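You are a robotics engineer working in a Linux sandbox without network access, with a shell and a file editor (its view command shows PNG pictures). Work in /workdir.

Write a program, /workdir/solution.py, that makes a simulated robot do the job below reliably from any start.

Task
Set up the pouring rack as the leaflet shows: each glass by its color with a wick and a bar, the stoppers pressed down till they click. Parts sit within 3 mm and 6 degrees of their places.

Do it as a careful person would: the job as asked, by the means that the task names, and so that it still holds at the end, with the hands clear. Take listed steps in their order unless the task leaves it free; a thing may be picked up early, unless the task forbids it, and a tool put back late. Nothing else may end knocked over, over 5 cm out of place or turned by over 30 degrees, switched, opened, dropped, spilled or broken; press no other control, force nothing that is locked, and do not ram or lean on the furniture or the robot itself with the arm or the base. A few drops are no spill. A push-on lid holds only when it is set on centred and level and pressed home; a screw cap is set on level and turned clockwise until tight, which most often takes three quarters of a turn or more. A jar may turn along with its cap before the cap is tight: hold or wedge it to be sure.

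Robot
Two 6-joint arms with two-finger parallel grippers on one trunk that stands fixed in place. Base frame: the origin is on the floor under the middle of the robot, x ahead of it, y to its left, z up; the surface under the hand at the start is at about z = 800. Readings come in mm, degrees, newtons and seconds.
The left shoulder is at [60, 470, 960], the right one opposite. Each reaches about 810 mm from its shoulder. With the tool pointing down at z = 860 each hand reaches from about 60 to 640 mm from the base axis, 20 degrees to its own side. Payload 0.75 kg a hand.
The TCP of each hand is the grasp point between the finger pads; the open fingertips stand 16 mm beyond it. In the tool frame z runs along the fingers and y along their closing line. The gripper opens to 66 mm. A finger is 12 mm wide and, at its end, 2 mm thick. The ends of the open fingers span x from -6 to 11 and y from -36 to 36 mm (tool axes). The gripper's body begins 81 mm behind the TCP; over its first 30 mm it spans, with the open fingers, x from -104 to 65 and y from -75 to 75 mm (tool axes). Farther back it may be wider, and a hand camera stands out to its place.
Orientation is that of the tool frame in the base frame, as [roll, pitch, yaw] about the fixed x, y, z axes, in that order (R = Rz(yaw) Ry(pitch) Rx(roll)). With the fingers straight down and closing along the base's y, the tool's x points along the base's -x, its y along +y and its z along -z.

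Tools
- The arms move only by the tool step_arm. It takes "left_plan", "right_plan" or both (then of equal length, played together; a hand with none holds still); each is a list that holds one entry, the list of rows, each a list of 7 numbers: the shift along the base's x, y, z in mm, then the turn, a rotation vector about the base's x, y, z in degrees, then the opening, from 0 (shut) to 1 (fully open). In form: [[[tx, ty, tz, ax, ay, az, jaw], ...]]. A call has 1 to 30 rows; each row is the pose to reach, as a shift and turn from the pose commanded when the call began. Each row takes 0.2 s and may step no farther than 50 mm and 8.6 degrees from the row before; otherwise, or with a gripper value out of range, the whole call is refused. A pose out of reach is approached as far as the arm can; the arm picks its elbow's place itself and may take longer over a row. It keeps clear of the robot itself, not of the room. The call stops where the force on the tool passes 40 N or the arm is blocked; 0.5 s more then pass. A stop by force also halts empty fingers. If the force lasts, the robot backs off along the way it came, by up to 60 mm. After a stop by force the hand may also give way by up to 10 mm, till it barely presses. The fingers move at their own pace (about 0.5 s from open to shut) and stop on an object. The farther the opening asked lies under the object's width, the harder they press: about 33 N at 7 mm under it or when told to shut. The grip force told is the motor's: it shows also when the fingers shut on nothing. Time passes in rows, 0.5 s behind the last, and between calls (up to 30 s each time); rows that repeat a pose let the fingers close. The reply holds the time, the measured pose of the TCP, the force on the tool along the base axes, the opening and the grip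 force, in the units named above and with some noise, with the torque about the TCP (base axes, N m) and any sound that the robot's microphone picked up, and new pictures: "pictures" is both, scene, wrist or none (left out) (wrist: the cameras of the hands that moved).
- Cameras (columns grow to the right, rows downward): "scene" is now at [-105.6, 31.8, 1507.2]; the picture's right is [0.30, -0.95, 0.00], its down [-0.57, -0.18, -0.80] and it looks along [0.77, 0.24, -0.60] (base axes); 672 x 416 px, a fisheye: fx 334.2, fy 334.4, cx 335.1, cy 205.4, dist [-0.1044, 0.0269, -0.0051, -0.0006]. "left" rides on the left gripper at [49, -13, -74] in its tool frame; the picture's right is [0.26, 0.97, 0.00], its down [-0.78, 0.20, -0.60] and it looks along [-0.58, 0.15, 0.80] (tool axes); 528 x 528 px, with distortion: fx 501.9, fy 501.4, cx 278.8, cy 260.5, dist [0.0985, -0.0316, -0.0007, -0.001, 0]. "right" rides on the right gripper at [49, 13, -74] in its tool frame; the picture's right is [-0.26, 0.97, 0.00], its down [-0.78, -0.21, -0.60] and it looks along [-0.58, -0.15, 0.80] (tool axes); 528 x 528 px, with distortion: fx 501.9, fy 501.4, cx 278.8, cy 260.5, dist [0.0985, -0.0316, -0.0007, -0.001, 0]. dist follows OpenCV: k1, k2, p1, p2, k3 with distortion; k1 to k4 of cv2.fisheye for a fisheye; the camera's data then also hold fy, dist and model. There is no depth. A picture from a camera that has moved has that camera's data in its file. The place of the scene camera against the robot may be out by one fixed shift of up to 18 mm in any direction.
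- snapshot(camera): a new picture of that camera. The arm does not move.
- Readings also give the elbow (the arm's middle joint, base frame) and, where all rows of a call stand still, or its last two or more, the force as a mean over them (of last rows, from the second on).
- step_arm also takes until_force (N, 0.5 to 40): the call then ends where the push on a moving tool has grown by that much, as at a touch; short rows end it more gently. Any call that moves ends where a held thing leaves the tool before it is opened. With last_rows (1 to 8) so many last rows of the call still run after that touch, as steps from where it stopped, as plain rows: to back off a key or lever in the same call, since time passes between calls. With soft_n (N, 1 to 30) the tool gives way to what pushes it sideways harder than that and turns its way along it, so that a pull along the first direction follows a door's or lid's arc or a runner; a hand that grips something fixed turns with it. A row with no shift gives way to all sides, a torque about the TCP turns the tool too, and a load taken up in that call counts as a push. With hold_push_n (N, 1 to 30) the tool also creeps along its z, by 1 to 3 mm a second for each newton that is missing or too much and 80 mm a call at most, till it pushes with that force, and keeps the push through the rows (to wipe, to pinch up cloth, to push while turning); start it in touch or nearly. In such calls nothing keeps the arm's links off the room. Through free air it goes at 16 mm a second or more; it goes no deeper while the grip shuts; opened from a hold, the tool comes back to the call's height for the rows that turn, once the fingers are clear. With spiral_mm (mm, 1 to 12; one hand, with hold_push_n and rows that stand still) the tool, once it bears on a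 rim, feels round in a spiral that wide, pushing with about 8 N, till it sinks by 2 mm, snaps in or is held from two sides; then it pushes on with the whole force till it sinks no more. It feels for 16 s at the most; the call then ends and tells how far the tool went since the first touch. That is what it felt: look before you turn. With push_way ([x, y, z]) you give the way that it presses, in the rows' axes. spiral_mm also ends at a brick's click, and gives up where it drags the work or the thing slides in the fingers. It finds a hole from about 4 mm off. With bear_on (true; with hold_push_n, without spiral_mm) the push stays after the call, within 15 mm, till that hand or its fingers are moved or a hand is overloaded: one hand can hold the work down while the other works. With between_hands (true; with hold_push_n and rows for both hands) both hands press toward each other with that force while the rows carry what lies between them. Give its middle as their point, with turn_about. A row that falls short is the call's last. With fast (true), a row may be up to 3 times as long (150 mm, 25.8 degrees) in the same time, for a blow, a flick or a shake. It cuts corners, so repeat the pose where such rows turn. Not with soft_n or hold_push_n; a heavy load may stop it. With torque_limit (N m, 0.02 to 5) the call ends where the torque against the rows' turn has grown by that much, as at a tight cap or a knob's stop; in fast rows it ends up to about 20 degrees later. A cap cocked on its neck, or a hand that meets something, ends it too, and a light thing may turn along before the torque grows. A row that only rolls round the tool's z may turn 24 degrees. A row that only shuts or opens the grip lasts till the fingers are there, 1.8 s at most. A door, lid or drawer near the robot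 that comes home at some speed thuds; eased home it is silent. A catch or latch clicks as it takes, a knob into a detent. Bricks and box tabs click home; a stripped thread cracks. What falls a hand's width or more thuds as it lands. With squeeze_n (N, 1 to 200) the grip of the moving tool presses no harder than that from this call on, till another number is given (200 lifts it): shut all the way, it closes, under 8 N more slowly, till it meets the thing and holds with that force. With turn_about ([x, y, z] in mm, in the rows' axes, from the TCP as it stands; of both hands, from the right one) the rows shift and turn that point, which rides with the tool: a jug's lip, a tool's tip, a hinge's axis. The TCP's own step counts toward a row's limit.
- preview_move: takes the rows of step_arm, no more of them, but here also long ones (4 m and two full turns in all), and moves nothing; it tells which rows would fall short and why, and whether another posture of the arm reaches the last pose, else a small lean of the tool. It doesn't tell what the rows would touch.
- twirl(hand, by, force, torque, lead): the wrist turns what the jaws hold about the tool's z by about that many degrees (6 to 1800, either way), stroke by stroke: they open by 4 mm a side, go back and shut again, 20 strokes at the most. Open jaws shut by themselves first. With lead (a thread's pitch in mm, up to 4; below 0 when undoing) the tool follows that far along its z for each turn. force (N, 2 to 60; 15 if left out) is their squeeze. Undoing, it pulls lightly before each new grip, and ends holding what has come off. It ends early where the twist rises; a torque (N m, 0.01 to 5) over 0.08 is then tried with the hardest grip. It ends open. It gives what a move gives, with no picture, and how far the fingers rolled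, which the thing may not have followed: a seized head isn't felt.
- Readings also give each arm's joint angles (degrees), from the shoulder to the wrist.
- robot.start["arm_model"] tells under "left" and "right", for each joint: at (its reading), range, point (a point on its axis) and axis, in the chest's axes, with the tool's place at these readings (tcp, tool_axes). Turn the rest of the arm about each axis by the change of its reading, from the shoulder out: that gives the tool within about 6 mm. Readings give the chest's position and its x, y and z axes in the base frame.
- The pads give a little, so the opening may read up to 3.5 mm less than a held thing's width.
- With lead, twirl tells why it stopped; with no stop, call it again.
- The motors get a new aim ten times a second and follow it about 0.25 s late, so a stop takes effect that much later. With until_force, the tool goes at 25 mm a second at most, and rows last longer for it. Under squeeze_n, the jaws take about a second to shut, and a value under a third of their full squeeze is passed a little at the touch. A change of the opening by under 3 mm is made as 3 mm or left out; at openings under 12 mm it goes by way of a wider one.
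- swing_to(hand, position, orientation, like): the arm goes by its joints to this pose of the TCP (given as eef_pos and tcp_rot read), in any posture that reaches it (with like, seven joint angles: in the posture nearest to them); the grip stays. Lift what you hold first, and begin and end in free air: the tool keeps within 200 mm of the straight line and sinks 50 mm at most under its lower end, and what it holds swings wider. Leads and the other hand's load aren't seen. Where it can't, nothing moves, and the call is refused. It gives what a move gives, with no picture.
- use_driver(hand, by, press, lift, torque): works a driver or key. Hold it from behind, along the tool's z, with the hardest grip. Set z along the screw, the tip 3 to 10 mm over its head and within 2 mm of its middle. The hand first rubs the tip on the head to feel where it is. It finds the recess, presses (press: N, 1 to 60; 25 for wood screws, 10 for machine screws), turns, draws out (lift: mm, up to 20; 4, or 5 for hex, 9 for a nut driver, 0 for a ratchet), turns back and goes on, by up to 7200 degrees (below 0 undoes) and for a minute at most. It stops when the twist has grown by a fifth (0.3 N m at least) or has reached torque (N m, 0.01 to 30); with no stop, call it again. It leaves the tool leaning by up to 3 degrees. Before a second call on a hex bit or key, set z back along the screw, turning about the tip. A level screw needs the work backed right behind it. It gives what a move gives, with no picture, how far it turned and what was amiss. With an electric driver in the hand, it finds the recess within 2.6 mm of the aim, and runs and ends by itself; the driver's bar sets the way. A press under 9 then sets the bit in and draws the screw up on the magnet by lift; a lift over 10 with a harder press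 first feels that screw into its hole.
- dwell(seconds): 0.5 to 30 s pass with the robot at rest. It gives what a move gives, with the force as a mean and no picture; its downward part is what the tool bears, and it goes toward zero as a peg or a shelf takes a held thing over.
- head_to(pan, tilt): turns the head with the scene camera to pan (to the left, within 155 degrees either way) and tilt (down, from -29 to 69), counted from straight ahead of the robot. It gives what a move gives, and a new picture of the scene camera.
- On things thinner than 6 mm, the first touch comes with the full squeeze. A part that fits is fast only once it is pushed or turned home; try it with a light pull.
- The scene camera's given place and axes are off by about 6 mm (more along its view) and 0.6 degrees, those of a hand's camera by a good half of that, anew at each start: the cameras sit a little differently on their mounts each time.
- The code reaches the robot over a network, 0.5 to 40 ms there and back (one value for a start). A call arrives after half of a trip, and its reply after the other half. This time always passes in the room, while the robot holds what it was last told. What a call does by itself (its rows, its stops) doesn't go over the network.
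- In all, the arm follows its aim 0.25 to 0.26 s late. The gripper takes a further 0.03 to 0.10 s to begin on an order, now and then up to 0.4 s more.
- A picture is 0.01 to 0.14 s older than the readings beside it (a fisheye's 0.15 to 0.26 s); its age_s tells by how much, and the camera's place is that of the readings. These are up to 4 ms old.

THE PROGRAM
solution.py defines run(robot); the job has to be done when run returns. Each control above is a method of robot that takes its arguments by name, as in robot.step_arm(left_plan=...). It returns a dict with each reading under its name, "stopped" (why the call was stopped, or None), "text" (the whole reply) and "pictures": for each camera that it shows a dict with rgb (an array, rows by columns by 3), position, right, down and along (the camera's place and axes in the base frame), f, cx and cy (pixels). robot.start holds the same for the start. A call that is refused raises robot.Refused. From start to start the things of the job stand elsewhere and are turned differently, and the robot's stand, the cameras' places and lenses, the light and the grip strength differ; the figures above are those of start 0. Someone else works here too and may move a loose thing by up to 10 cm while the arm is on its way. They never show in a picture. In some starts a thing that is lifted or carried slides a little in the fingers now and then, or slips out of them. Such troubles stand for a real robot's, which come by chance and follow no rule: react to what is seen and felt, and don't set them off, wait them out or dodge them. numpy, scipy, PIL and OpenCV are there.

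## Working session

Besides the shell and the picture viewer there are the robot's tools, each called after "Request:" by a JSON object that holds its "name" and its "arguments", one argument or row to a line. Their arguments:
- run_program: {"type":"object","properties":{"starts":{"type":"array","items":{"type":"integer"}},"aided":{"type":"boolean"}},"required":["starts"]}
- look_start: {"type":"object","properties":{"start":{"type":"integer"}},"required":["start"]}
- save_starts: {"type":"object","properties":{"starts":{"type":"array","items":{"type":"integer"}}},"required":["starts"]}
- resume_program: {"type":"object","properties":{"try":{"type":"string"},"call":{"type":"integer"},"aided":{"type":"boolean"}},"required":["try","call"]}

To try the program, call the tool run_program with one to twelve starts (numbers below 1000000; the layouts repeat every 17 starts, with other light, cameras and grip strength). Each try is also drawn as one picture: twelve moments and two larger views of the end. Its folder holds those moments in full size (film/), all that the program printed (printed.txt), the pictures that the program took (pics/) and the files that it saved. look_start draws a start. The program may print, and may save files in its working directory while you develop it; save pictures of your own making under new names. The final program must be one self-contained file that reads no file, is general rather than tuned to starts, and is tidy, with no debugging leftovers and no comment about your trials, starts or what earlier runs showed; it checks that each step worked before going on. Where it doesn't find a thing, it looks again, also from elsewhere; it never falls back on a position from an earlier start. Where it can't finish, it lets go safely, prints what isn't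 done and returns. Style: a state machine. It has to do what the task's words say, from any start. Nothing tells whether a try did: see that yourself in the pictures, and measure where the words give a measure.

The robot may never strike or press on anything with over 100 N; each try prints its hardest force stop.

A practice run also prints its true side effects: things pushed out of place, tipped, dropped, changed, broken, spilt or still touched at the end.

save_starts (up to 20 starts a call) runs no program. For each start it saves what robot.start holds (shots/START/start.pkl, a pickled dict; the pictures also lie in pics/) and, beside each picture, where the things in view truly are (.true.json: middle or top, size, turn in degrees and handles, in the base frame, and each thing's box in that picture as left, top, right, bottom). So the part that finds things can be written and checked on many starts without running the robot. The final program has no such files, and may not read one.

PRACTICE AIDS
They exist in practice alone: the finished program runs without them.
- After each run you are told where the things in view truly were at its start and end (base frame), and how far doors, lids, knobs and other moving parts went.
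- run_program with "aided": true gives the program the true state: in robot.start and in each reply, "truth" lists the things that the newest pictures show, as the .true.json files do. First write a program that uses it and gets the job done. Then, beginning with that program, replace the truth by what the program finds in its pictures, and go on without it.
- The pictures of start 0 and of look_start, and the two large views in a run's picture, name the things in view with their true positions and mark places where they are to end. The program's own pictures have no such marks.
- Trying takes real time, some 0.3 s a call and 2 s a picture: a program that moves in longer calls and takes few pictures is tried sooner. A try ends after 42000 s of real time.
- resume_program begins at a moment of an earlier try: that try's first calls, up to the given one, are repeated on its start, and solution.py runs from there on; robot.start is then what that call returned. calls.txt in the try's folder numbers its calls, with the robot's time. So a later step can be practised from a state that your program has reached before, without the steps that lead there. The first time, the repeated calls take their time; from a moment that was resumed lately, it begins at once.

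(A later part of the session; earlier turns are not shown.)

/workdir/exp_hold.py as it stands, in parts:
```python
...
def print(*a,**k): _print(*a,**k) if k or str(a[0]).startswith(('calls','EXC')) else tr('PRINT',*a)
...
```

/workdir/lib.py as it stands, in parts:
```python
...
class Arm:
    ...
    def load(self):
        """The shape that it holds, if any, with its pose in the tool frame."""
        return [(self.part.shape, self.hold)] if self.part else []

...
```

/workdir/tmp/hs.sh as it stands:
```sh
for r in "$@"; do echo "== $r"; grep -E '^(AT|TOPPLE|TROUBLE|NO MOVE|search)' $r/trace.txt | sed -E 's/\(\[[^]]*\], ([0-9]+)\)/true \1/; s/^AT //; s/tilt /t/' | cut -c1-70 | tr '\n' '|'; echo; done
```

Request:
{"name": "run_program", "arguments": {
  "starts": [157,160,163,165],
  "aided": true
}}

```text
start 157: the program ran to its end; ended at 1113 s after 806 calls; force stops 0; side effects: none; picture: runs/049_start157/film.png
truly, at the start (base frame, mm): pouring rack middle [430.0, -130.0, 814.0], turned -90.0 degrees; pink votive glass middle [491.0, 39.0, 841.0], turned -77.0 degrees; votive wick middle [357.0, 277.0, 857.0], turned -87.0 degrees; wick bar middle [474.0, -272.0, 811.0], turned -52.0 degrees; teal votive glass middle [502.0, 310.0, 841.0], turned 89.0 degrees; votive wick middle [361.0, 199.0, 857.0], turned -87.0 degrees; wick bar middle [475.0, -355.0, 814.0], turned 0.0 degrees; yellow votive glass middle [459.0, 126.0, 841.0], turned -87.0 degrees; votive wick middle [364.0, 121.0, 857.0], turned -87.0 degrees; wick bar middle [511.0, -424.0, 814.0], turned 137.0 degrees; purple votive glass middle [451.0, 220.0, 841.0], turned -106.0 degrees; votive wick middle [368.0, 43.0, 857.0], turned -87.0 degrees; wick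 bar middle [475.0, -475.0, 814.0], turned 0.0 degrees; scent marker middle [389.0, -431.0, 857.0], turned -38.0 degrees; wick stopper middle [337.0, -482.0, 815.0], turned 115.0 degrees; glass board middle [412.0, 162.0, 804.0], turned -87.0 degrees
truly, at the end (base frame, mm): pouring rack middle [430.0, -130.0, 814.0], turned -90.0 degrees; pink votive glass middle [491.0, 39.0, 841.0], turned -77.0 degrees; votive wick middle [357.0, 277.0, 857.0], turned -87.0 degrees; wick bar middle [472.0, -271.0, 811.0], turned -53.0 degrees; teal votive glass middle [502.0, 310.0, 841.0], turned 89.0 degrees; votive wick middle [361.0, 199.0, 857.0], turned -87.0 degrees; wick bar middle [471.0, -355.0, 814.0], turned -1.0 degrees; yellow votive glass middle [459.0, 126.0, 841.0], turned -87.0 degrees; votive wick middle [364.0, 121.0, 857.0], turned -87.0 degrees; wick bar middle [506.0, -425.0, 814.0], turned 136.0 degrees; purple votive glass middle [451.0, 220.0, 841.0], turned -106.0 degrees; votive wick middle [368.0, 43.0, 857.0], turned -87.0 degrees; wick bar middle [468.0, -475.0, 814.0], turned -1.0 degrees; scent marker middle [477.0, -544.0, 858.0], turned -44.0 degrees; bar board middle [425.0, -419.0, 810.0], turned -91.0 degrees; leaflet middle [658.0, -390.0, 933.0], turned -90.0 degrees
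calls 807 cpu 63 MB 190

start 160: the program ran to its end; ended at 991 s after 702 calls; force stops 0; side effects: none; picture: runs/049_start160/film.png
truly, at the start (base frame, mm): pouring rack middle [435.0, -130.0, 814.0], turned -91.0 degrees; pink votive glass middle [519.0, 66.0, 841.0], turned 165.0 degrees; votive wick middle [357.0, 313.0, 857.0], turned -84.0 degrees; wick bar middle [475.0, -295.0, 814.0], turned 0.0 degrees; teal votive glass middle [436.0, 326.0, 841.0], turned 56.0 degrees; votive wick middle [366.0, 235.0, 857.0], turned -84.0 degrees; wick bar middle [475.0, -355.0, 814.0], turned 0.0 degrees; yellow votive glass middle [456.0, 147.0, 841.0], turned 170.0 degrees; votive wick middle [375.0, 158.0, 857.0], turned -84.0 degrees; wick bar middle [457.0, -440.0, 814.0], turned 73.0 degrees; purple votive glass middle [460.0, 246.0, 841.0], turned -84.0 degrees; votive wick middle [383.0, 80.0, 857.0], turned -84.0 degrees; wick bar middle [533.0, -515.0, 811.0], turned -77.0 degrees; scent marker middle [414.0, -549.0, 857.0], turned -127.0 degrees; wick stopper middle [357.0, -248.0, 807.0], turned -169.0 degrees; wick stopper middle [399.0, -361.0, 815.0], turned 57.0 degrees
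truly, at the end (base frame, mm): pouring rack middle [435.0, -130.0, 814.0], turned -91.0 degrees; pink votive glass middle [519.0, 66.0, 841.0], turned 165.0 degrees; votive wick middle [357.0, 313.0, 857.0], turned -84.0 degrees; wick bar middle [473.0, -295.0, 814.0], turned -1.0 degrees; teal votive glass middle [436.0, 326.0, 841.0], turned 56.0 degrees; votive wick middle [366.0, 235.0, 857.0], turned -84.0 degrees; wick bar middle [472.0, -355.0, 814.0], turned -1.0 degrees; yellow votive glass middle [456.0, 147.0, 841.0], turned 170.0 degrees; votive wick middle [375.0, 158.0, 857.0], turned -84.0 degrees; wick bar middle [453.0, -440.0, 814.0], turned 72.0 degrees; purple votive glass middle [460.0, 246.0, 841.0], turned -84.0 degrees; votive wick middle [383.0, 80.0, 857.0], turned -84.0 degrees; wick bar middle [530.0, -516.0, 810.0], turned -74.0 degrees; scent marker middle [435.0, -131.0, 866.0], turned 88.0 degrees; open ink pad middle [605.0, -90.0, 807.0], turned -90.0 degrees; self-inking stamp middle [600.0, 20.0, 835.0], turned -90.0 degrees
calls 703 cpu 80 MB 185

start 163: the program ran to its end; ended at 681 s after 385 calls; force stops 0; side effects: none; picture: runs/049_start163/film.png
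truly, at the start (base frame, mm): pouring rack middle [434.0, -18.0, 814.0], turned -86.0 degrees; pink votive glass middle [433.0, 167.0, 841.0], turned -102.0 degrees; wick bar middle [515.0, -202.0, 814.0], turned -125.0 degrees; teal votive glass middle [517.0, 414.0, 841.0], turned -154.0 degrees; votive wick middle [369.0, 335.0, 857.0], turned -94.0 degrees; wick bar middle [475.0, -255.0, 814.0], turned 0.0 degrees; yellow votive glass middle [489.0, 257.0, 841.0], turned -12.0 degrees; votive wick middle [363.0, 257.0, 857.0], turned -94.0 degrees; wick bar middle [475.0, -315.0, 814.0], turned 0.0 degrees; purple votive glass middle [464.0, 327.0, 841.0], turned -94.0 degrees; votive wick middle [358.0, 179.0, 857.0], turned -94.0 degrees; wick bar middle [511.0, -365.0, 814.0], turned -31.0 degrees; scent marker middle [446.0, -185.0, 857.0], turned -96.0 degrees; wick stopper middle [358.0, -148.0, 807.0], turned 90.0 degrees; wick stopper middle [391.0, -245.0, 815.0], turned 42.0 degrees; wick stopper middle [312.0, -271.0, 807.0], turned 47.0 degrees
truly, at the end (base frame, mm): pouring rack middle [434.0, -18.0, 814.0], turned -86.0 degrees; pink votive glass middle [433.0, 167.0, 841.0], turned -102.0 degrees; votive wick middle [375.0, 412.0, 857.0], turned -94.0 degrees; wick bar middle [514.0, -203.0, 814.0], turned -126.0 degrees; teal votive glass middle [517.0, 414.0, 841.0], turned -154.0 degrees; votive wick middle [369.0, 335.0, 857.0], turned -94.0 degrees; wick bar middle [474.0, -255.0, 814.0], turned 0.0 degrees; yellow votive glass middle [489.0, 257.0, 841.0], turned -12.0 degrees; votive wick middle [363.0, 257.0, 857.0], turned -94.0 degrees; wick bar middle [474.0, -315.0, 814.0], turned 0.0 degrees; purple votive glass middle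 [464.0, 327.0, 841.0], turned -94.0 degrees; votive wick middle [358.0, 179.0, 857.0], turned -94.0 degrees; wick bar middle [509.0, -366.0, 814.0], turned -31.0 degrees; scent marker middle [511.0, -423.0, 815.0], turned -98.0 degrees; wick stopper middle [316.0, -387.0, 807.0], turned 96.0 degrees; bar board middle [429.0, -320.0, 810.0], turned -90.0 degrees
calls 386 cpu 986 MB 217

start 165: the program ran to its end; ended at 1125 s after 827 calls; force stops 0; side effects: none; picture: runs/049_start165/film.png
truly, at the start (base frame, mm): pouring rack middle [443.0, -32.0, 814.0], turned -88.0 degrees; pink votive glass middle [518.0, 152.0, 841.0], turned -116.0 degrees; votive wick middle [364.0, 381.0, 857.0], turned -86.0 degrees; wick bar middle [447.0, -168.0, 814.0], turned 18.0 degrees; teal votive glass middle [477.0, 419.0, 841.0], turned -48.0 degrees; votive wick middle [369.0, 303.0, 857.0], turned -86.0 degrees; wick bar middle [454.0, -270.0, 814.0], turned -150.0 degrees; yellow votive glass middle [469.0, 231.0, 841.0], turned -86.0 degrees; votive wick middle [375.0, 225.0, 857.0], turned -86.0 degrees; wick bar middle [475.0, -315.0, 814.0], turned 0.0 degrees; purple votive glass middle [464.0, 309.0, 841.0], turned -86.0 degrees; votive wick middle [380.0, 147.0, 857.0], turned -86.0 degrees; wick bar middle [479.0, -408.0, 814.0], turned -172.0 degrees; scent marker middle [413.0, -444.0, 857.0], turned -1.0 degrees; wick stopper middle [375.0, -203.0, 815.0], turned -90.0 degrees; wick stopper middle [315.0, -235.0, 807.0], turned 19.0 degrees
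truly, at the end (base frame, mm): pouring rack middle [443.0, -32.0, 814.0], turned -88.0 degrees; pink votive glass middle [518.0, 152.0, 841.0], turned -116.0 degrees; votive wick middle [364.0, 381.0, 857.0], turned -86.0 degrees; wick bar middle [446.0, -168.0, 814.0], turned 16.0 degrees; teal votive glass middle [477.0, 419.0, 841.0], turned -48.0 degrees; votive wick middle [369.0, 303.0, 857.0], turned -86.0 degrees; wick bar middle [450.0, -270.0, 814.0], turned -151.0 degrees; yellow votive glass middle [469.0, 231.0, 841.0], turned -86.0 degrees; votive wick middle [375.0, 225.0, 857.0], turned -86.0 degrees; wick bar middle [470.0, -316.0, 814.0], turned -2.0 degrees; purple votive glass middle [464.0, 309.0, 841.0], turned -86.0 degrees; votive wick middle [380.0, 147.0, 857.0], turned -86.0 degrees; wick bar middle [472.0, -409.0, 814.0], turned -174.0 degrees; scent marker middle [478.0, -189.0, 814.0], turned -74.0 degrees; bar board middle [425.0, -320.0, 810.0], turned -92.0 degrees; leaflet middle [656.0, -304.0, 933.0], turned -90.0 degrees
calls 828 cpu 59 MB 189
```

```bash
cd /workdir && bash tmp/hs.sh runs/049*
```

```text
== runs/049_start157
flat 114  t0 true 0|holder 152  t0 true 0|rack 203 done t0 true 0|holder 301  t0 true 14|holder 307  t14 true 14|rack 345 done t1 true 0|holder 389  t0 true 0|rack 434 done t0 true 0|holder 469  t0 true 0|rack 509 done t1 true 1|rack 513  t1 true 1|holder 550  t0 true 0|rack 589 done t1 true 0|TROUBLE probe 697 the marker does not go into its hole|TROUBLE probe 787 the marker does not go into its hole|
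== runs/049_start160
flat 117  t0 true 0|holder 149  t1 true 0|rack 192 done t0 true 1|holder 239  t0 true 0|rack 285 done t1 true 0|holder 322  t1 true 1|rack 391 done t0 true 0|holder 427  t0 true 0|rack 470 done t3 true 3|holder 503  t1 true 1|rack 549 done t0 true 0|holder 581  t1 true 1|rack 629 done t0 true 0|holder 665  t0 true 1|
== runs/049_start163
flat 112  t0 true 0|holder 148  t1 true 0|rack 189 done t1 true 0|TOPPLE|flat 212  t7 true 81|search@217|lying 232  t81 true 81|holder 266  t1 true 2|rack 354 done t1 true 1|TOPPLE|flat 381  t7 true 95|lying 386  t96 true 95|NO MOVE|
== runs/049_start165
flat 111  t0 true 0|holder 154  t0 true 0|rack 202 done t2 true 0|holder 246  t1 true 0|rack 321 done t1 true 1|holder 357  t0 true 0|rack 423 done t1 true 1|TROUBLE probe 539 the marker does not go into its hole|TROUBLE probe 653 the marker does not go into its hole|TROUBLE probe 730 the marker does not go into its hole|TROUBLE probe 817 the marker does not go into its hole|
```

```bash
cd /workdir; grep "fit holder" runs/049_start157/trace.txt runs/049_start165/trace.txt | cut -d/ -f2- | sed 's/.trace.txt: *fit holder//' | cut -c1-75; cd tmp; export OMP_NUM_THREADS=1 OPENBLAS_NUM_THREADS=1; cat > q.py <<'E'
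from st import *
for run in sys.argv[1:]:
  L=load(run); last={}
  for i,(n,kw,r,t) in enumerate(L):
    for x in r.get('truth',[]):
        if x['name'] in('leaflet','bar board'):
            c=np.array(x['centre'])
            if x['name'] not in last or norm(c-last[x['name']])>2.5: print(run[-3:],i,t,x['name'],c,x['yaw']); last[x['name']]=c
E
python3 q.py 049_start165 049_start157 049_start160
```

```text
049_start157 2 0.90/0.85 [0.0 -0.5 0.6 0.0 -0.0 -0.0]
049_start157 2 0.99/0.99 [-1.9 -0.7 0.9 -0.0 0.0 -0.4]
049_start157 2 0.96/0.93 [-3.5 -0.4 0.3 0.0 -0.0 -0.4]
049_start157 2 0.91/0.85 [-4.3 -0.5 0.5 0.0 0.0 -0.5]
049_start157 2 0.86/0.70 [-5.4 -0.0 0.5 0.0 -0.0 -0.4]
049_start157 2 0.32/0.32 [2.0 -0.3 0.7 -0.0 0.0 -0.1]
049_start157 2 0.34/0.32 [0.5 -0.2 0.6 0.0 0.0 -0.2]
049_start157 2 0.85/0.82 [-8.6 -0.3 0.5 0.0 -0.0 -0.8]
049_start165 2 0.98/0.97 [-0.0 -0.1 0.5 -0.0 0.0 -0.0]
049_start165 2 0.90/0.84 [-1.3 -0.7 0.9 0.0 -0.0 -0.1]
049_start165 2 0.91/0.84 [-6.1 -0.9 0.0 0.0 -0.0 -0.9]
049_start165 2 0.36/0.30 [0.8 -1.8 0.2 -0.0 -0.0 -0.3]
049_start165 2 0.28/0.19 [1.1 -1.9 0.2 0.0 -0.0 -0.2]
049_start165 2 0.27/0.17 [1.2 -2.0 0.1 0.0 -0.0 -0.2]
049_start165 2 0.32/0.21 [1.9 -2.1 0.1 -0.0 -0.0 -0.2]
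165 5 calibrate bar board [ 430. -320.  810.] -90.0
165 5 calibrate leaflet [ 656. -304.  933.] -90.0
165 259 pick bar board [ 426. -320.  810.] -91.0
157 1 overview bar board [ 430. -420.  810.] -90.0
157 7 calibrate leaflet [ 658. -390.  933.] -90.0
157 402 pick bar board [ 427. -419.  810.] -91.0
160 6 calibrate bar board [ 430. -420.  810.] -90.0
160 31 calibrate leaflet [ 658. -390.  933.] -90.0
160 516 pick bar board [ 427. -420.  810.] -91.0
```

```bash
cd /workdir && ls && wc -l src/* && cat src/70_job.py
```

```text
build.py
dev.py
dv.py
exp.py
exp_drop.py
exp_from.py
exp_head.py
exp_hold.py
exp_marker.py
exp_rel.py
expb.py
explib.py
kin.py
lib.py
mont.py
pics
plot.py
rackfit.py
rec.py
runs
shots
solution.py
src
start0
sub.py
tmp
vis.py
    18 src/00_head.py
    82 src/10_geometry.py
   123 src/20_shapes.py
   154 src/25_parts.py
   215 src/30_vision.py
   322 src/40_arm.py
   158 src/50_bench.py
   198 src/55_find.py
   215 src/60_plan.py
   496 src/70_job.py
  1981 total


# ------------------------------------------------------------------------------------- the job

class Job:
    """The state machine. Each state is a method that returns the next one; Trouble leads to `recover`."""

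    PATIENCE, TIME_LIMIT = 30, 4000
    GOOD_SHIFT, GOOD_HEIGHT, GOOD_TURN = 2.3, 3.0, 4.5

    def __init__(self, robot):
        self.robot = robot
        self.arms = [Arm(robot, side) for side in ("left", "right")]
        self.bench, self.steps = Bench(), leaflet_steps()
        self.planner = Planner(self.bench, self.arms)
        self.arm = self.move = self.failed = self.doubted = None
        self.troubles, self.dead_ends, self.surprises, self.inspected = 0, 0, 0, False
        self.suspects, self.amiss = [], set()

    def run(self):
        state = self.overview
        while state:
            try:
                state = state()
            except (Trouble, self.robot.Refused, ValueError, IndexError, cv2.error) as trouble:
                print(f"{state.__name__}: {trouble}")
                self.failed, self.troubles = state, self.troubles + 1
                state = self.recover if self.troubles < self.PATIENCE + 5 and state != self.finish else None
        undone = [str(place) for step in self.steps for place in step if not place.part or place in self.amiss]
        print("Not done: " + ", ".join(undone) if undone else "The rack is set up.")

    # ---- moving and looking

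    def travel(self, T):
        if not (way := self.planner.way(self.arm, T)):
            raise Trouble(f"the {self.arm.side} arm has no free way")
        self.arm.follow(way)

    def use(self, arm):
        """Parks the arm that was at work, unless it goes on."""
        if self.arm and self.arm is not arm:
            self.travel(self.arm.parking)
        self.arm = arm

    def open_wide(self):
        """Opens the fingers all the way, after rising to where there is room for that."""
        arm, heights = self.arm, np.arange(0, 151, 25)
        if arm.opening < FULL_OPENING:
            bodies = [(fingers(round(FULL_OPENING)), np.eye(4), 10)]
            room = np.isfinite(crowding(arm.raised(arm.tool, heights), bodies, self.bench.obstacles()))
            if room.argmax():
                arm.rise(heights[room.argmax()])
            arm.grip(FULL_OPENING)

    def looks_from(self, tools):
        """The views from those of some tool poses that there is a way to."""
        for T in tools:
            if way := self.planner.way(self.arm, T):
                self.arm.follow(way)
                yield self.arm.look()

    def look_at(self, points, around, *but):
        """Two close views of some points, from above the tool pose `around`."""
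        views = list(self.looks_from(self.planner.vantages(self.arm, around, points, self.bench.solids(*but))))
        if len(views) < 2:
            raise Trouble(f"the {self.arm.side} arm has no place to look from")
        return views

    def look_over(self, arm, spots, distance=300):
        """Views of all that stands on some spots."""
        self.use(arm)
        self.open_wide()
        return list(self.looks_from(self.planner.tour(arm, spots[self.bench.in_front(spots)], distance)))

    def look_at_rack(self, count):
        return self.looks_from(map(self.arm.cal.tool, self.planner.rack_views(self.arm, count)))

    def refit(self, part, views, shift, lean, tipping=False):
        """Looks for a part of the rack near where it was last seen, and with `tipping` also as tipped on its foot."""
        kind, T, things = part.kind, part.pose, self.bench.solids(part)
        fit = Fit(kind.shape, T, unsure(kind, T, shift, lean, 4), views, things)
        if tipping:
            tipped = Fit(kind.shape, T, unsure(kind, T, 1, 7, 4, 0 * Z), views, things)
            fit = tipped if tipped.matched > fit.matched + 0.06 else fit
        if fit.matched > 0.45:
            part.pose = fit.pose
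        return fit.matched > 0.45

    def steer(self, point, target, leeway):
        """Brings a point of the held part down on a target, and checks by a look that it is there."""
        arm, move = self.arm, self.move
        self.travel(pose(target + 30 * Z, move.to[:3, :3]) @ pose(-point) @ inv(arm.hold))
        for tries in range(5):
            hold = arm.hold
            arm.close_in(arm.held(point), target, (move.to @ inv(hold))[:3, :3], 18)
            arm.look()
            if norm(untwist(inv(hold) @ arm.hold)) > 7:
                raise Trouble(f"the {arm.part} has slid in the fingers")
            if norm(arm.off(arm.held(point), target)[:2]) < leeway + 0.15 * tries:
                return
        raise Trouble(f"the {arm.part} does not come over its place")

    def left(self):
        """How far the held part still has to sink."""
        return -self.arm.off(self.arm.held(0 * Z), self.move.to[:3, 3])[2]

    def misfit(self, part, T):
        """How a part is off a pose, if by too much."""
        centre = pose(part.shape.centre)
        error = min(untwist(inv(T @ part.kind.turns @ centre) @ part.pose @ centre), key=lambda error: norm(error[3:]))
        shift, height, turn = norm(error[:2]), abs(error[2]), norm(error[3:])
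        if shift > self.GOOD_SHIFT or height > self.GOOD_HEIGHT or turn > self.GOOD_TURN:
            return f"is off by {np.hypot(shift, height):.1f} mm and {turn:.1f} degrees"

    # ---- states

    def overview(self):
        """Finds the rack, the mats and the leaflet with the head's camera."""
        for arm in (*self.arms, None):
            self.use(arm)
        for pan, tilt_ in ((0, 48), (-12, 54), (12, 42)):
            picture = self.robot.head_to(pan=pan, tilt=tilt_)["pictures"]["scene"]
            view = View(picture, camera_pose(picture))
            rack = find_rack(view, (400, -40), 240, range(0, 360, 4))
            view.pose[2, 3] += TABLE - rack.pose[2, 3]
            mats = [find_mat(view, rack.pose[:2, 3] + [0, side * 300]) for side in (1, -1)]
            leaflet = Fit(LEAFLET, shifted(mats[1].pose, [130, 25, 0]), doubt([15, 25, 0.1, 0.1, 1, 4]), [view])
            if min(fit.matched for fit in (rack, *mats, leaflet)) > 0.5:
                self.bench.rack, self.bench.leaflet, *self.bench.mats = (
                    upright([*fit.pose[:2, 3], TABLE], heading(fit.pose[:3, 0])) for fit in (rack, leaflet, *mats))
                return self.calibrate
        raise Trouble("the rack and the mats are not found")

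    def calibrate(self):
        """Each arm learns from pictures of the rack where its tool truly is. The teal dot tells the rack's turn."""
        rack = self.bench.rack
        for arm in reversed(self.arms):
            self.use(arm)
            views = []
            for view in self.look_at_rack(12):
                doubtful = 1 + 4 * (len(arm.cal.sightings) < 3)
                fit = find_rack(view, rack[:2, 3], 15 * doubtful, heading(rack[:3, 0]) + np.arange(-6, 7, 3),
                                TABLE + np.arange(-doubtful, doubtful + 1) * 7, (4, 4, 6, 2, 2, 2))
                if fit.matched > 0.55:
                    arm.cal.add(arm.q, rack, inv(view.pose) @ fit.pose, fit.covariance)
                    view.pose = rack @ inv(fit.pose) @ view.pose
                    views.append(view)
            if len(views) < 7:
                raise Trouble(f"the {arm.side} hand's camera does not show the rack")
        turns, dot = rack @ upright(np.zeros(3), np.arange(0, 360, 90)), ring(np.r_[DOTS["teal"], RACK_TOP], 4, 2)
        self.bench.rack = max(turns, key=lambda T: hue(colour(views, apply(T, dot[:, :3]), ()))[0])
        return self.survey

    def survey(self):
        """Looks over both mats for the parts."""
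        mats, views = self.bench.mats, []
        for i, arm in enumerate(self.arms):
            tour = self.look_over(arm, apply(mats[i], np.mgrid[-160:161:40, -220:221:40, 4:5].reshape(3, -1).T))
            mats[i] = Fit(MAT, mats[i], doubt([4, 4, 1, 0.2, 0.2, 1]), tour).pose
            views += tour
        take_stock(self.bench, views, self.bench.loose())
        return self.choose

    def search(self):
        """Looks for missing parts where they were last seen and all over, then again from nearer; or gives them up."""
        bench = self.bench
        areas = [(mat[:3, 3], 280) for mat in bench.mats] + [(bench.rack[:3, 3], 220)]
        kinds = [part.centre for part in bench.lost or bench.parts if part.kind in bench.missing()]
        areas.sort(key=lambda area: norm(area[0] - (kinds[-1] if kinds else bench.mats[1][:3, 3])))
        areas = [(part.centre, 120) for part in bench.lost] + areas
        for distance, (centre, radius) in itertools.product((280, 200), areas):
            grid = np.mgrid[-1:1:11j, -1:1:11j, 0:1].reshape(3, -1).T
            spots = np.r_[centre[:2], TABLE + 4] + radius * grid[norm(grid, axis=1) < 1.1]
            arm = min(self.arms, key=lambda arm: norm(centre - arm.kin.shoulder))
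            take_stock(bench, self.look_over(arm, spots, distance), bench.loose(), fallen=distance < 280)
            if not bench.missing() or self.arm.clock > self.TIME_LIMIT:
                break
        bench.written_off += bench.missing()
        return self.choose

    def audit(self):
        """Finds the rack anew, and counts as lost what is no longer seen in the seat that is in doubt."""
        bench, place, self.doubted = self.bench, self.doubted, None
        self.open_wide()
        views, yaws = list(self.look_at_rack(5)), heading(bench.rack[:3, 0]) + np.arange(-40, 41, 4)
        fits = [Fit(RACK, find_rack(view, bench.rack[:2, 3], 120, yaws).pose, doubt([2, 2, 1, 0.1, 0.1, 1]), views)
                for view in views]
        if fits and (fit := max(fits, key=lambda fit: fit.matched)).matched > 0.45:
            moved = upright([*fit.pose[:2, 3], TABLE], heading(fit.pose[:3, 0])) @ inv(bench.rack)
            bench.rack = moved @ bench.rack
            for part in bench.parts:
                part.pose = moved @ part.pose if part.place else part.pose
        above = []
        while place := place.below:
            above.append(place)
            if place.part and not self.refit(place.part, views, 3, 4, tipping=True):
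                bench.lose(place.part)
                while above:
                    above.pop().vacate()
        return self.choose

    def choose(self):
        """Decides on the next move, in the leaflet's order. What lies amiss on the rack comes first."""
        bench, planner, self.move = self.bench, self.planner, None
        if self.troubles >= self.PATIENCE or self.arm.clock > self.TIME_LIMIT:
            return self.finish
        if self.doubted:
            return self.audit
        if bench.missing():
            return self.search
        bench.lost.clear()
        if self.suspects:
            self.move = self.suspects.pop().move
            return self.verify
        places = next(filter(None, ([place for place in step if not place.part] for step in self.steps)), None)
        if not places:
            return self.finish if self.inspected else self.inspect
        parts = [part for part in bench.loose() if part.kind is places[0].kind]
        for part in sorted(filter(bench.on_rack, bench.loose()), key=lambda part: -part.centre[2]):
            self.move = self.move or (part in parts and planner.next_move([part], places)) or planner.aside(part)
        if parts and not self.move:
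            self.move = planner.next_move(parts, places) or planner.clearing(parts, places)
        if self.move:
            return self.locate
        if parts and planner.daring < planner.MOST_DARING:
            planner.daring += 1
            return self.choose
        self.dead_ends += 1
        for part in parts:
            bench.let_downs.append((part.kind, part.pose))
            bench.lose(part)
        return self.search if parts and self.dead_ends < 4 else self.finish

    def locate(self):
        """Looks closely at the part, and sees whether anything has been moved; if that goes on, at the part alone."""
        move, part = self.move, self.move.part
        self.use(move.arm)
        self.open_wide()
        views = self.look_at(apply(part.pose, part.shape.skin), part.pose @ move.turn @ move.grip.pose, part)
        moved = take_stock(self.bench, views, self.bench.loose() if self.surprises < 3 else [part])
        self.surprises = self.surprises + 1 if moved else 0
        return self.choose if moved else self.pick

    def pick(self):
        """Takes a last look at the part, grips it, lifts it and checks that it is in the fingers."""
        arm, part, grip, things = self.arm, self.move.part, self.move.grip, self.bench.solids(self.move.part)
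        T = self.bench.rested(part) @ self.move.turn @ grip.pose
        arm.grip(grip.opening)
        self.travel(shifted(T, 40 * Z))
        if views := showing([arm.look()], part.shape, part.pose, things, 0.3):
            fit = Fit(part.shape, part.pose, unsure(part.kind, part.pose, 1.5, 1, 2), views, things)
            if fit.matched < 0.3 or norm((fit.pose @ inv(part.pose) @ T - T)[:2, 3]) > 4:
                self.bench.lose(part)
                return self.choose
        tips = apply(T, FINGERTIPS)
        for leeway in (1.8, 2.2, 3.5):
            arm.close_in(FINGERTIPS, tips, T[:3, :3], 18)
            if arm.push > arm.TOUCH:
                raise Trouble(f"the fingers touch something on their way to the {part}")
            if norm(arm.off(FINGERTIPS, tips)) < leeway:
                break
        else:
            raise Trouble(f"the fingers do not get to the {part}")
        arm.grip(0)
        if arm.width < 1:
            self.bench.let_downs.append((part.kind, part.pose))
        if not grip.fits(arm.width):
            raise Trouble(f"the fingers shut to {arm.width} mm on the {part}")
        arm.part, part.held = part, True
        arm.hold = arm.taken = inv(grip.pose @ twist(untwist(inv(T) @ arm.tool) * [1, 0, 1, 0, 1, 0]))
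        arm.sounds.clear()
        if self.move.place and self.move.place.pinned:
            return self.slide
        arm.rise(50 if self.bench.on_rack(part) else 35)
        arm.look()
        return self.carry

    def carry(self):
        """Takes the part to above its place, and measures that anew by the seat's glass, the rack or the holder."""
        arm, move, bench = self.arm, self.move, self.bench
        kind, place = arm.part.kind, move.place
        if (T := self.planner.like_turn(move, move.to)) is None:
            return self.put_down
        move.to = T
        if not place and not bench.in_holder(T):
            return self.insert
        around, self.doubted = shifted(T @ inv(arm.hold), kind.start * Z), place
        if place and place.below:
            glass = place.under(GLASS).part
            points = ring(RIM * Z, 25, 8)[:, :3]
            if kind is not WICK:
                points = np.vstack([points, np.outer(np.arange(RIM + 5, GLASS_FLOOR + WICK_LENGTH), Z)])
            views = self.look_at(apply(glass.pose, points), around, glass, place.under(WICK).part)
            if not self.refit(glass, views, 1.5, 0.3):
                raise Trouble(f"the {glass} is not seen in the rack")
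            move.to[:3, 3] = apply(glass.pose, (place.local[2, 3] - RACK_FLOOR) * Z)
        else:
            host, where, local = (RACK, bench.rack, place.local) if place else (HOLDER, bench.holder, IN_HOLDER)
            points = ring((RACK_TOP - RACK_FLOOR) * Z, 25 if kind is GLASS else 6, 2)[:, :3]
            views = self.look_at(apply(T, points), around, host)
            fit = Fit(host, where, doubt([2, 2, 1, 0.1, 0.1, 0.5]), views, bench.solids(host))
            if fit.matched > 0.45:
                move.to[:3, 3] = (fit.pose @ local)[:3, 3]
            elif place:
                raise Trouble("the rack is not seen")
        if kind.mouth is not None and not self.refit(place.under(WICK).part, views, 1, 1.5):
            raise Trouble(f"the {place.under(WICK)} is not seen")
        self.doubted = None
        return self.probe if kind is MARKER else self.insert if kind.mouth is None else self.thread

    def thread(self):
        """Sets the hole of a bar or a stopper on the wick's tip."""
        arm, move, kind = self.arm, self.move, self.arm.part.kind
        tip = apply(move.place.under(WICK).part.pose, WICK_LENGTH * Z)
        self.steer(kind.mouth, tip + 2 * Z, kind.leeway)
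        arm.lower(arm.held(kind.mouth), tip - 9 * Z)
        if arm.off(arm.held(kind.mouth), tip)[2] < 5:
            raise Trouble(f"the {arm.part} does not go on the wick")
        return self.slide

    def slide(self):
        """Slides the part down the wick; a bar again, if it does not come to lie centred."""
        arm, to, kind = self.arm, self.move.to, self.arm.part.kind
        for _ in range(3):
            arm.close_in(arm.held(0 * Z), to[:3, 3] + kind.entry * Z, (to @ inv(arm.hold))[:3, :3], 15)
            arm.lower(arm.held(0 * Z), to[:3, 3] + 1.2 * Z)
            if kind is STOPPER or norm(arm.off(arm.held(0 * Z), to[:3, 3])[:2]) < 1.4:
                break
        return self.seat

    def insert(self):
        """Brings the part to just above where it engages, and lowers it from there; again, if it strays."""
        arm, floor, kind = self.arm, self.move.to[:3, 3], self.arm.part.kind
        entry, leeway = (kind.entry, kind.leeway) if self.move.place else (4, 4)
        for _ in range(3):
            self.steer(0 * Z, floor + entry * Z, leeway)
            arm.lower(arm.held(0 * Z), floor)
            if norm(arm.off(arm.held(0 * Z), floor)[:2]) < leeway + 1:
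                break
        return self.seat

    def probe(self):
        """Tries the marker's foot on its hole till it goes in, and then keeps its head over the hole.

        It swings in the fingers too easily to be slid over the rack. Later tries go a little to either side.
        """
        arm, floor = self.arm, self.move.to[:3, 3]
        for aside in (0, 0, 0, 1.2, -1.2, 0, 2.2, -2.2):
            aim = floor + aside * unit(np.cross(arm.tool[:3, 1], Z))
            self.steer(0 * Z, aim + MARKER.entry * Z, MARKER.leeway)
            arm.lower(arm.held(0 * Z), aim + 8 * Z, step=3.2)
            arm.lower(arm.held(MARKER_HEAD), floor + MARKER_HEAD, step=3.2)
            if self.left() < 6.5:
                return self.seat
        raise Trouble("the marker does not go into its hole")

    def seat(self):
        """Presses a stopper till it clicks. Other parts have to be down; a glass that catches feels for its seat."""
        arm, move, kind = self.arm, self.move, self.arm.part.kind
        if move.place and kind is STOPPER:
            arm.press(33, lambda: "snap" in arm.sounds)
            arm.let_up()
            if "snap" not in arm.sounds:
                raise Trouble("the stopper does not click")
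            return self.release
        arm.press(3 if kind is WICK else 4, lambda: self.left() < 2)
        if self.left() > 2.5 and move.place and kind is GLASS:
            arm.feel_in(3 + move.attempts)
        arm.let_up()
        if self.left() > 2.5:
            arm.look()
        if self.left() > (3.5 if move.place and kind in (GLASS, BAR) else 6.5):
            raise Trouble(f"the {arm.part} stops {self.left():.0f} mm above its place")
        return self.release

    def release(self):
        """Lets the part go and draws the fingers back."""
        arm, move = self.arm, self.move
        self.inspected, self.planner.daring = False, 0
        arm.part_with()
        if move.place:
            move.place.fill(move)
        arm.grip(move.grip.opening)
        arm.rise(45)
        return self.verify if move.place else self.choose

    def verify(self):
        """Checks that the part stays in its place, and that a bar is on its wick. Else it is to be set anew.

        A stopper that has clicked is fast on its wick; the bar under it is then only lifted and centred.
        """
        move, part, place = self.move, self.move.part, self.move.place
        self.amiss.add(place)
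        self.use(move.arm)
        self.open_wide()
        views = self.look_at(apply(move.to, part.shape.skin), move.to @ move.grip.pose, part)
        part.pose = move.to
        seen = self.refit(part, views, 2, 3, tipping=True)
        wick = place.below.part if part.kind is BAR and not place.pinned else None
        fault = self.misfit(part, move.to) if seen else "is not seen in its place"
        if wick and not fault and not (self.refit(wick, views, 1, 2) and norm((inv(wick.pose) @ part.pose)[:2, 3]) < 3):
            fault = "is not on its wick"
        if not fault or part.kind is STOPPER and seen:
            self.amiss.discard(place)
            return self.choose
        if part.kind is STOPPER or place.pinned:
            print(f"verify: the {place} {fault}")
            move.turn, move.attempts = np.eye(4), move.attempts + 1
            cost = self.planner.rate(move.arm, part, part.pose, move.grip.pose[None], move.grip)[0, 0]
            return self.pick if seen and move.attempts < 5 and np.isfinite(cost) else self.choose
        if not seen:
            self.bench.lose(part)
        place.vacate()
        self.doubted = place if wick else None
        raise Trouble(f"the {place} {fault}")

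    def inspect(self):
        """Looks over the finished rack, as a later step may have pushed a bar or the marker."""
        bench, self.inspected = self.bench, True
        self.open_wide()
        views = list(self.look_at_rack(4))
        for view in views:
            fit = Fit(RACK, bench.rack, doubt([2, 2, 2, 0.5, 0.5, 0.5]), [view], bench.solids(RACK))
            view.pose = bench.rack @ inv(fit.pose) @ view.pose
        for place in itertools.chain(*self.steps):
            if place.kind in (BAR, MARKER):
                seen = self.refit(place.part, views, 3, 3, tipping=True)
                if not seen or self.misfit(place.part, bench.rack @ place.local):
                    self.suspects.append(place)
        return self.choose

    def put_down(self):
        """Notes that the move has failed, and finds a free spot for the part, so that it can be gripped anew."""
        arm, move = self.arm, self.move
        if move.place:
            self.planner.setbacks[move.place, arm, move.grip] += 3
        else:
            self.bench.shunned.append(move.to)
        arm.part.pose = arm.tool @ arm.hold
        for T in self.planner.relays(arm.part):
            if (T := self.planner.like_turn(move, T)) is not None:
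                move.to, move.place = T, None
                return self.carry
        return self.let_go

    def let_go(self):
        """Lowers the part over the roomiest free spot till it touches, however it is held, and opens the fingers."""
        arm, part = self.arm, self.arm.part
        spots, room = self.bench.free_spots(part)
        spot = spots[np.argmax(np.minimum(room, 90) - abs(norm(spots - arm.kin.shoulder, axis=1) - 450) / 3)]
        R = about(Z, heading(spot - arm.kin.shoulder) - arm.q[0]) @ arm.tool[:3, :3]
        lowest = min(apply(arm.hold, part.shape.skin), key=lambda point: (R @ point)[2])
        self.travel(pose(spot + 40 * Z - R @ lowest, R))
        arm.close_in(lowest, spot + 12 * Z, R, 18)
        arm.lower(lowest, spot - 6 * Z)
        self.bench.lose(arm.part_with())
        arm.grip(FULL_OPENING)
        arm.rise(45)
        return self.choose

    def recover(self):
        """Backs off, sees whether the part is still in the hand, and decides how to go on."""
        arm, move = self.arm, self.move
        if arm and arm.part and (arm.part.kind is STOPPER and "snap" in arm.sounds or move.place and move.place.pinned):
            return self.release
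        if arm and arm.part and not move.grip.fits(arm.width):
            self.bench.lose(arm.part_with())
        if arm:
            if move and not arm.part and arm.opening < move.grip.opening:
                arm.grip(move.grip.opening)
            arm.rise(45)
        if arm and arm.part:
            move.attempts += 2 if self.doubted and move.place else 1
            if move.attempts > 6 or self.troubles >= self.PATIENCE:
                return self.let_go
            if move.attempts < 4 and (move.place or self.failed != self.seat):
                arm.look()
                return self.carry
            return self.put_down
        if self.failed == self.release and move.place:
            return self.verify
        if not self.bench.parts:
            return self.overview if self.troubles < 3 else self.finish
        if move:
            self.planner.setbacks[move.part, arm, move.grip] += 3
            if move.part in self.bench.loose() and self.bench.phantom(move.part.kind, move.part.pose):
                self.bench.lose(move.part)
        return self.choose

    def finish(self):
        """Takes the hands clear."""
        self.use(None)


def run(robot):
    Job(robot).run()
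```

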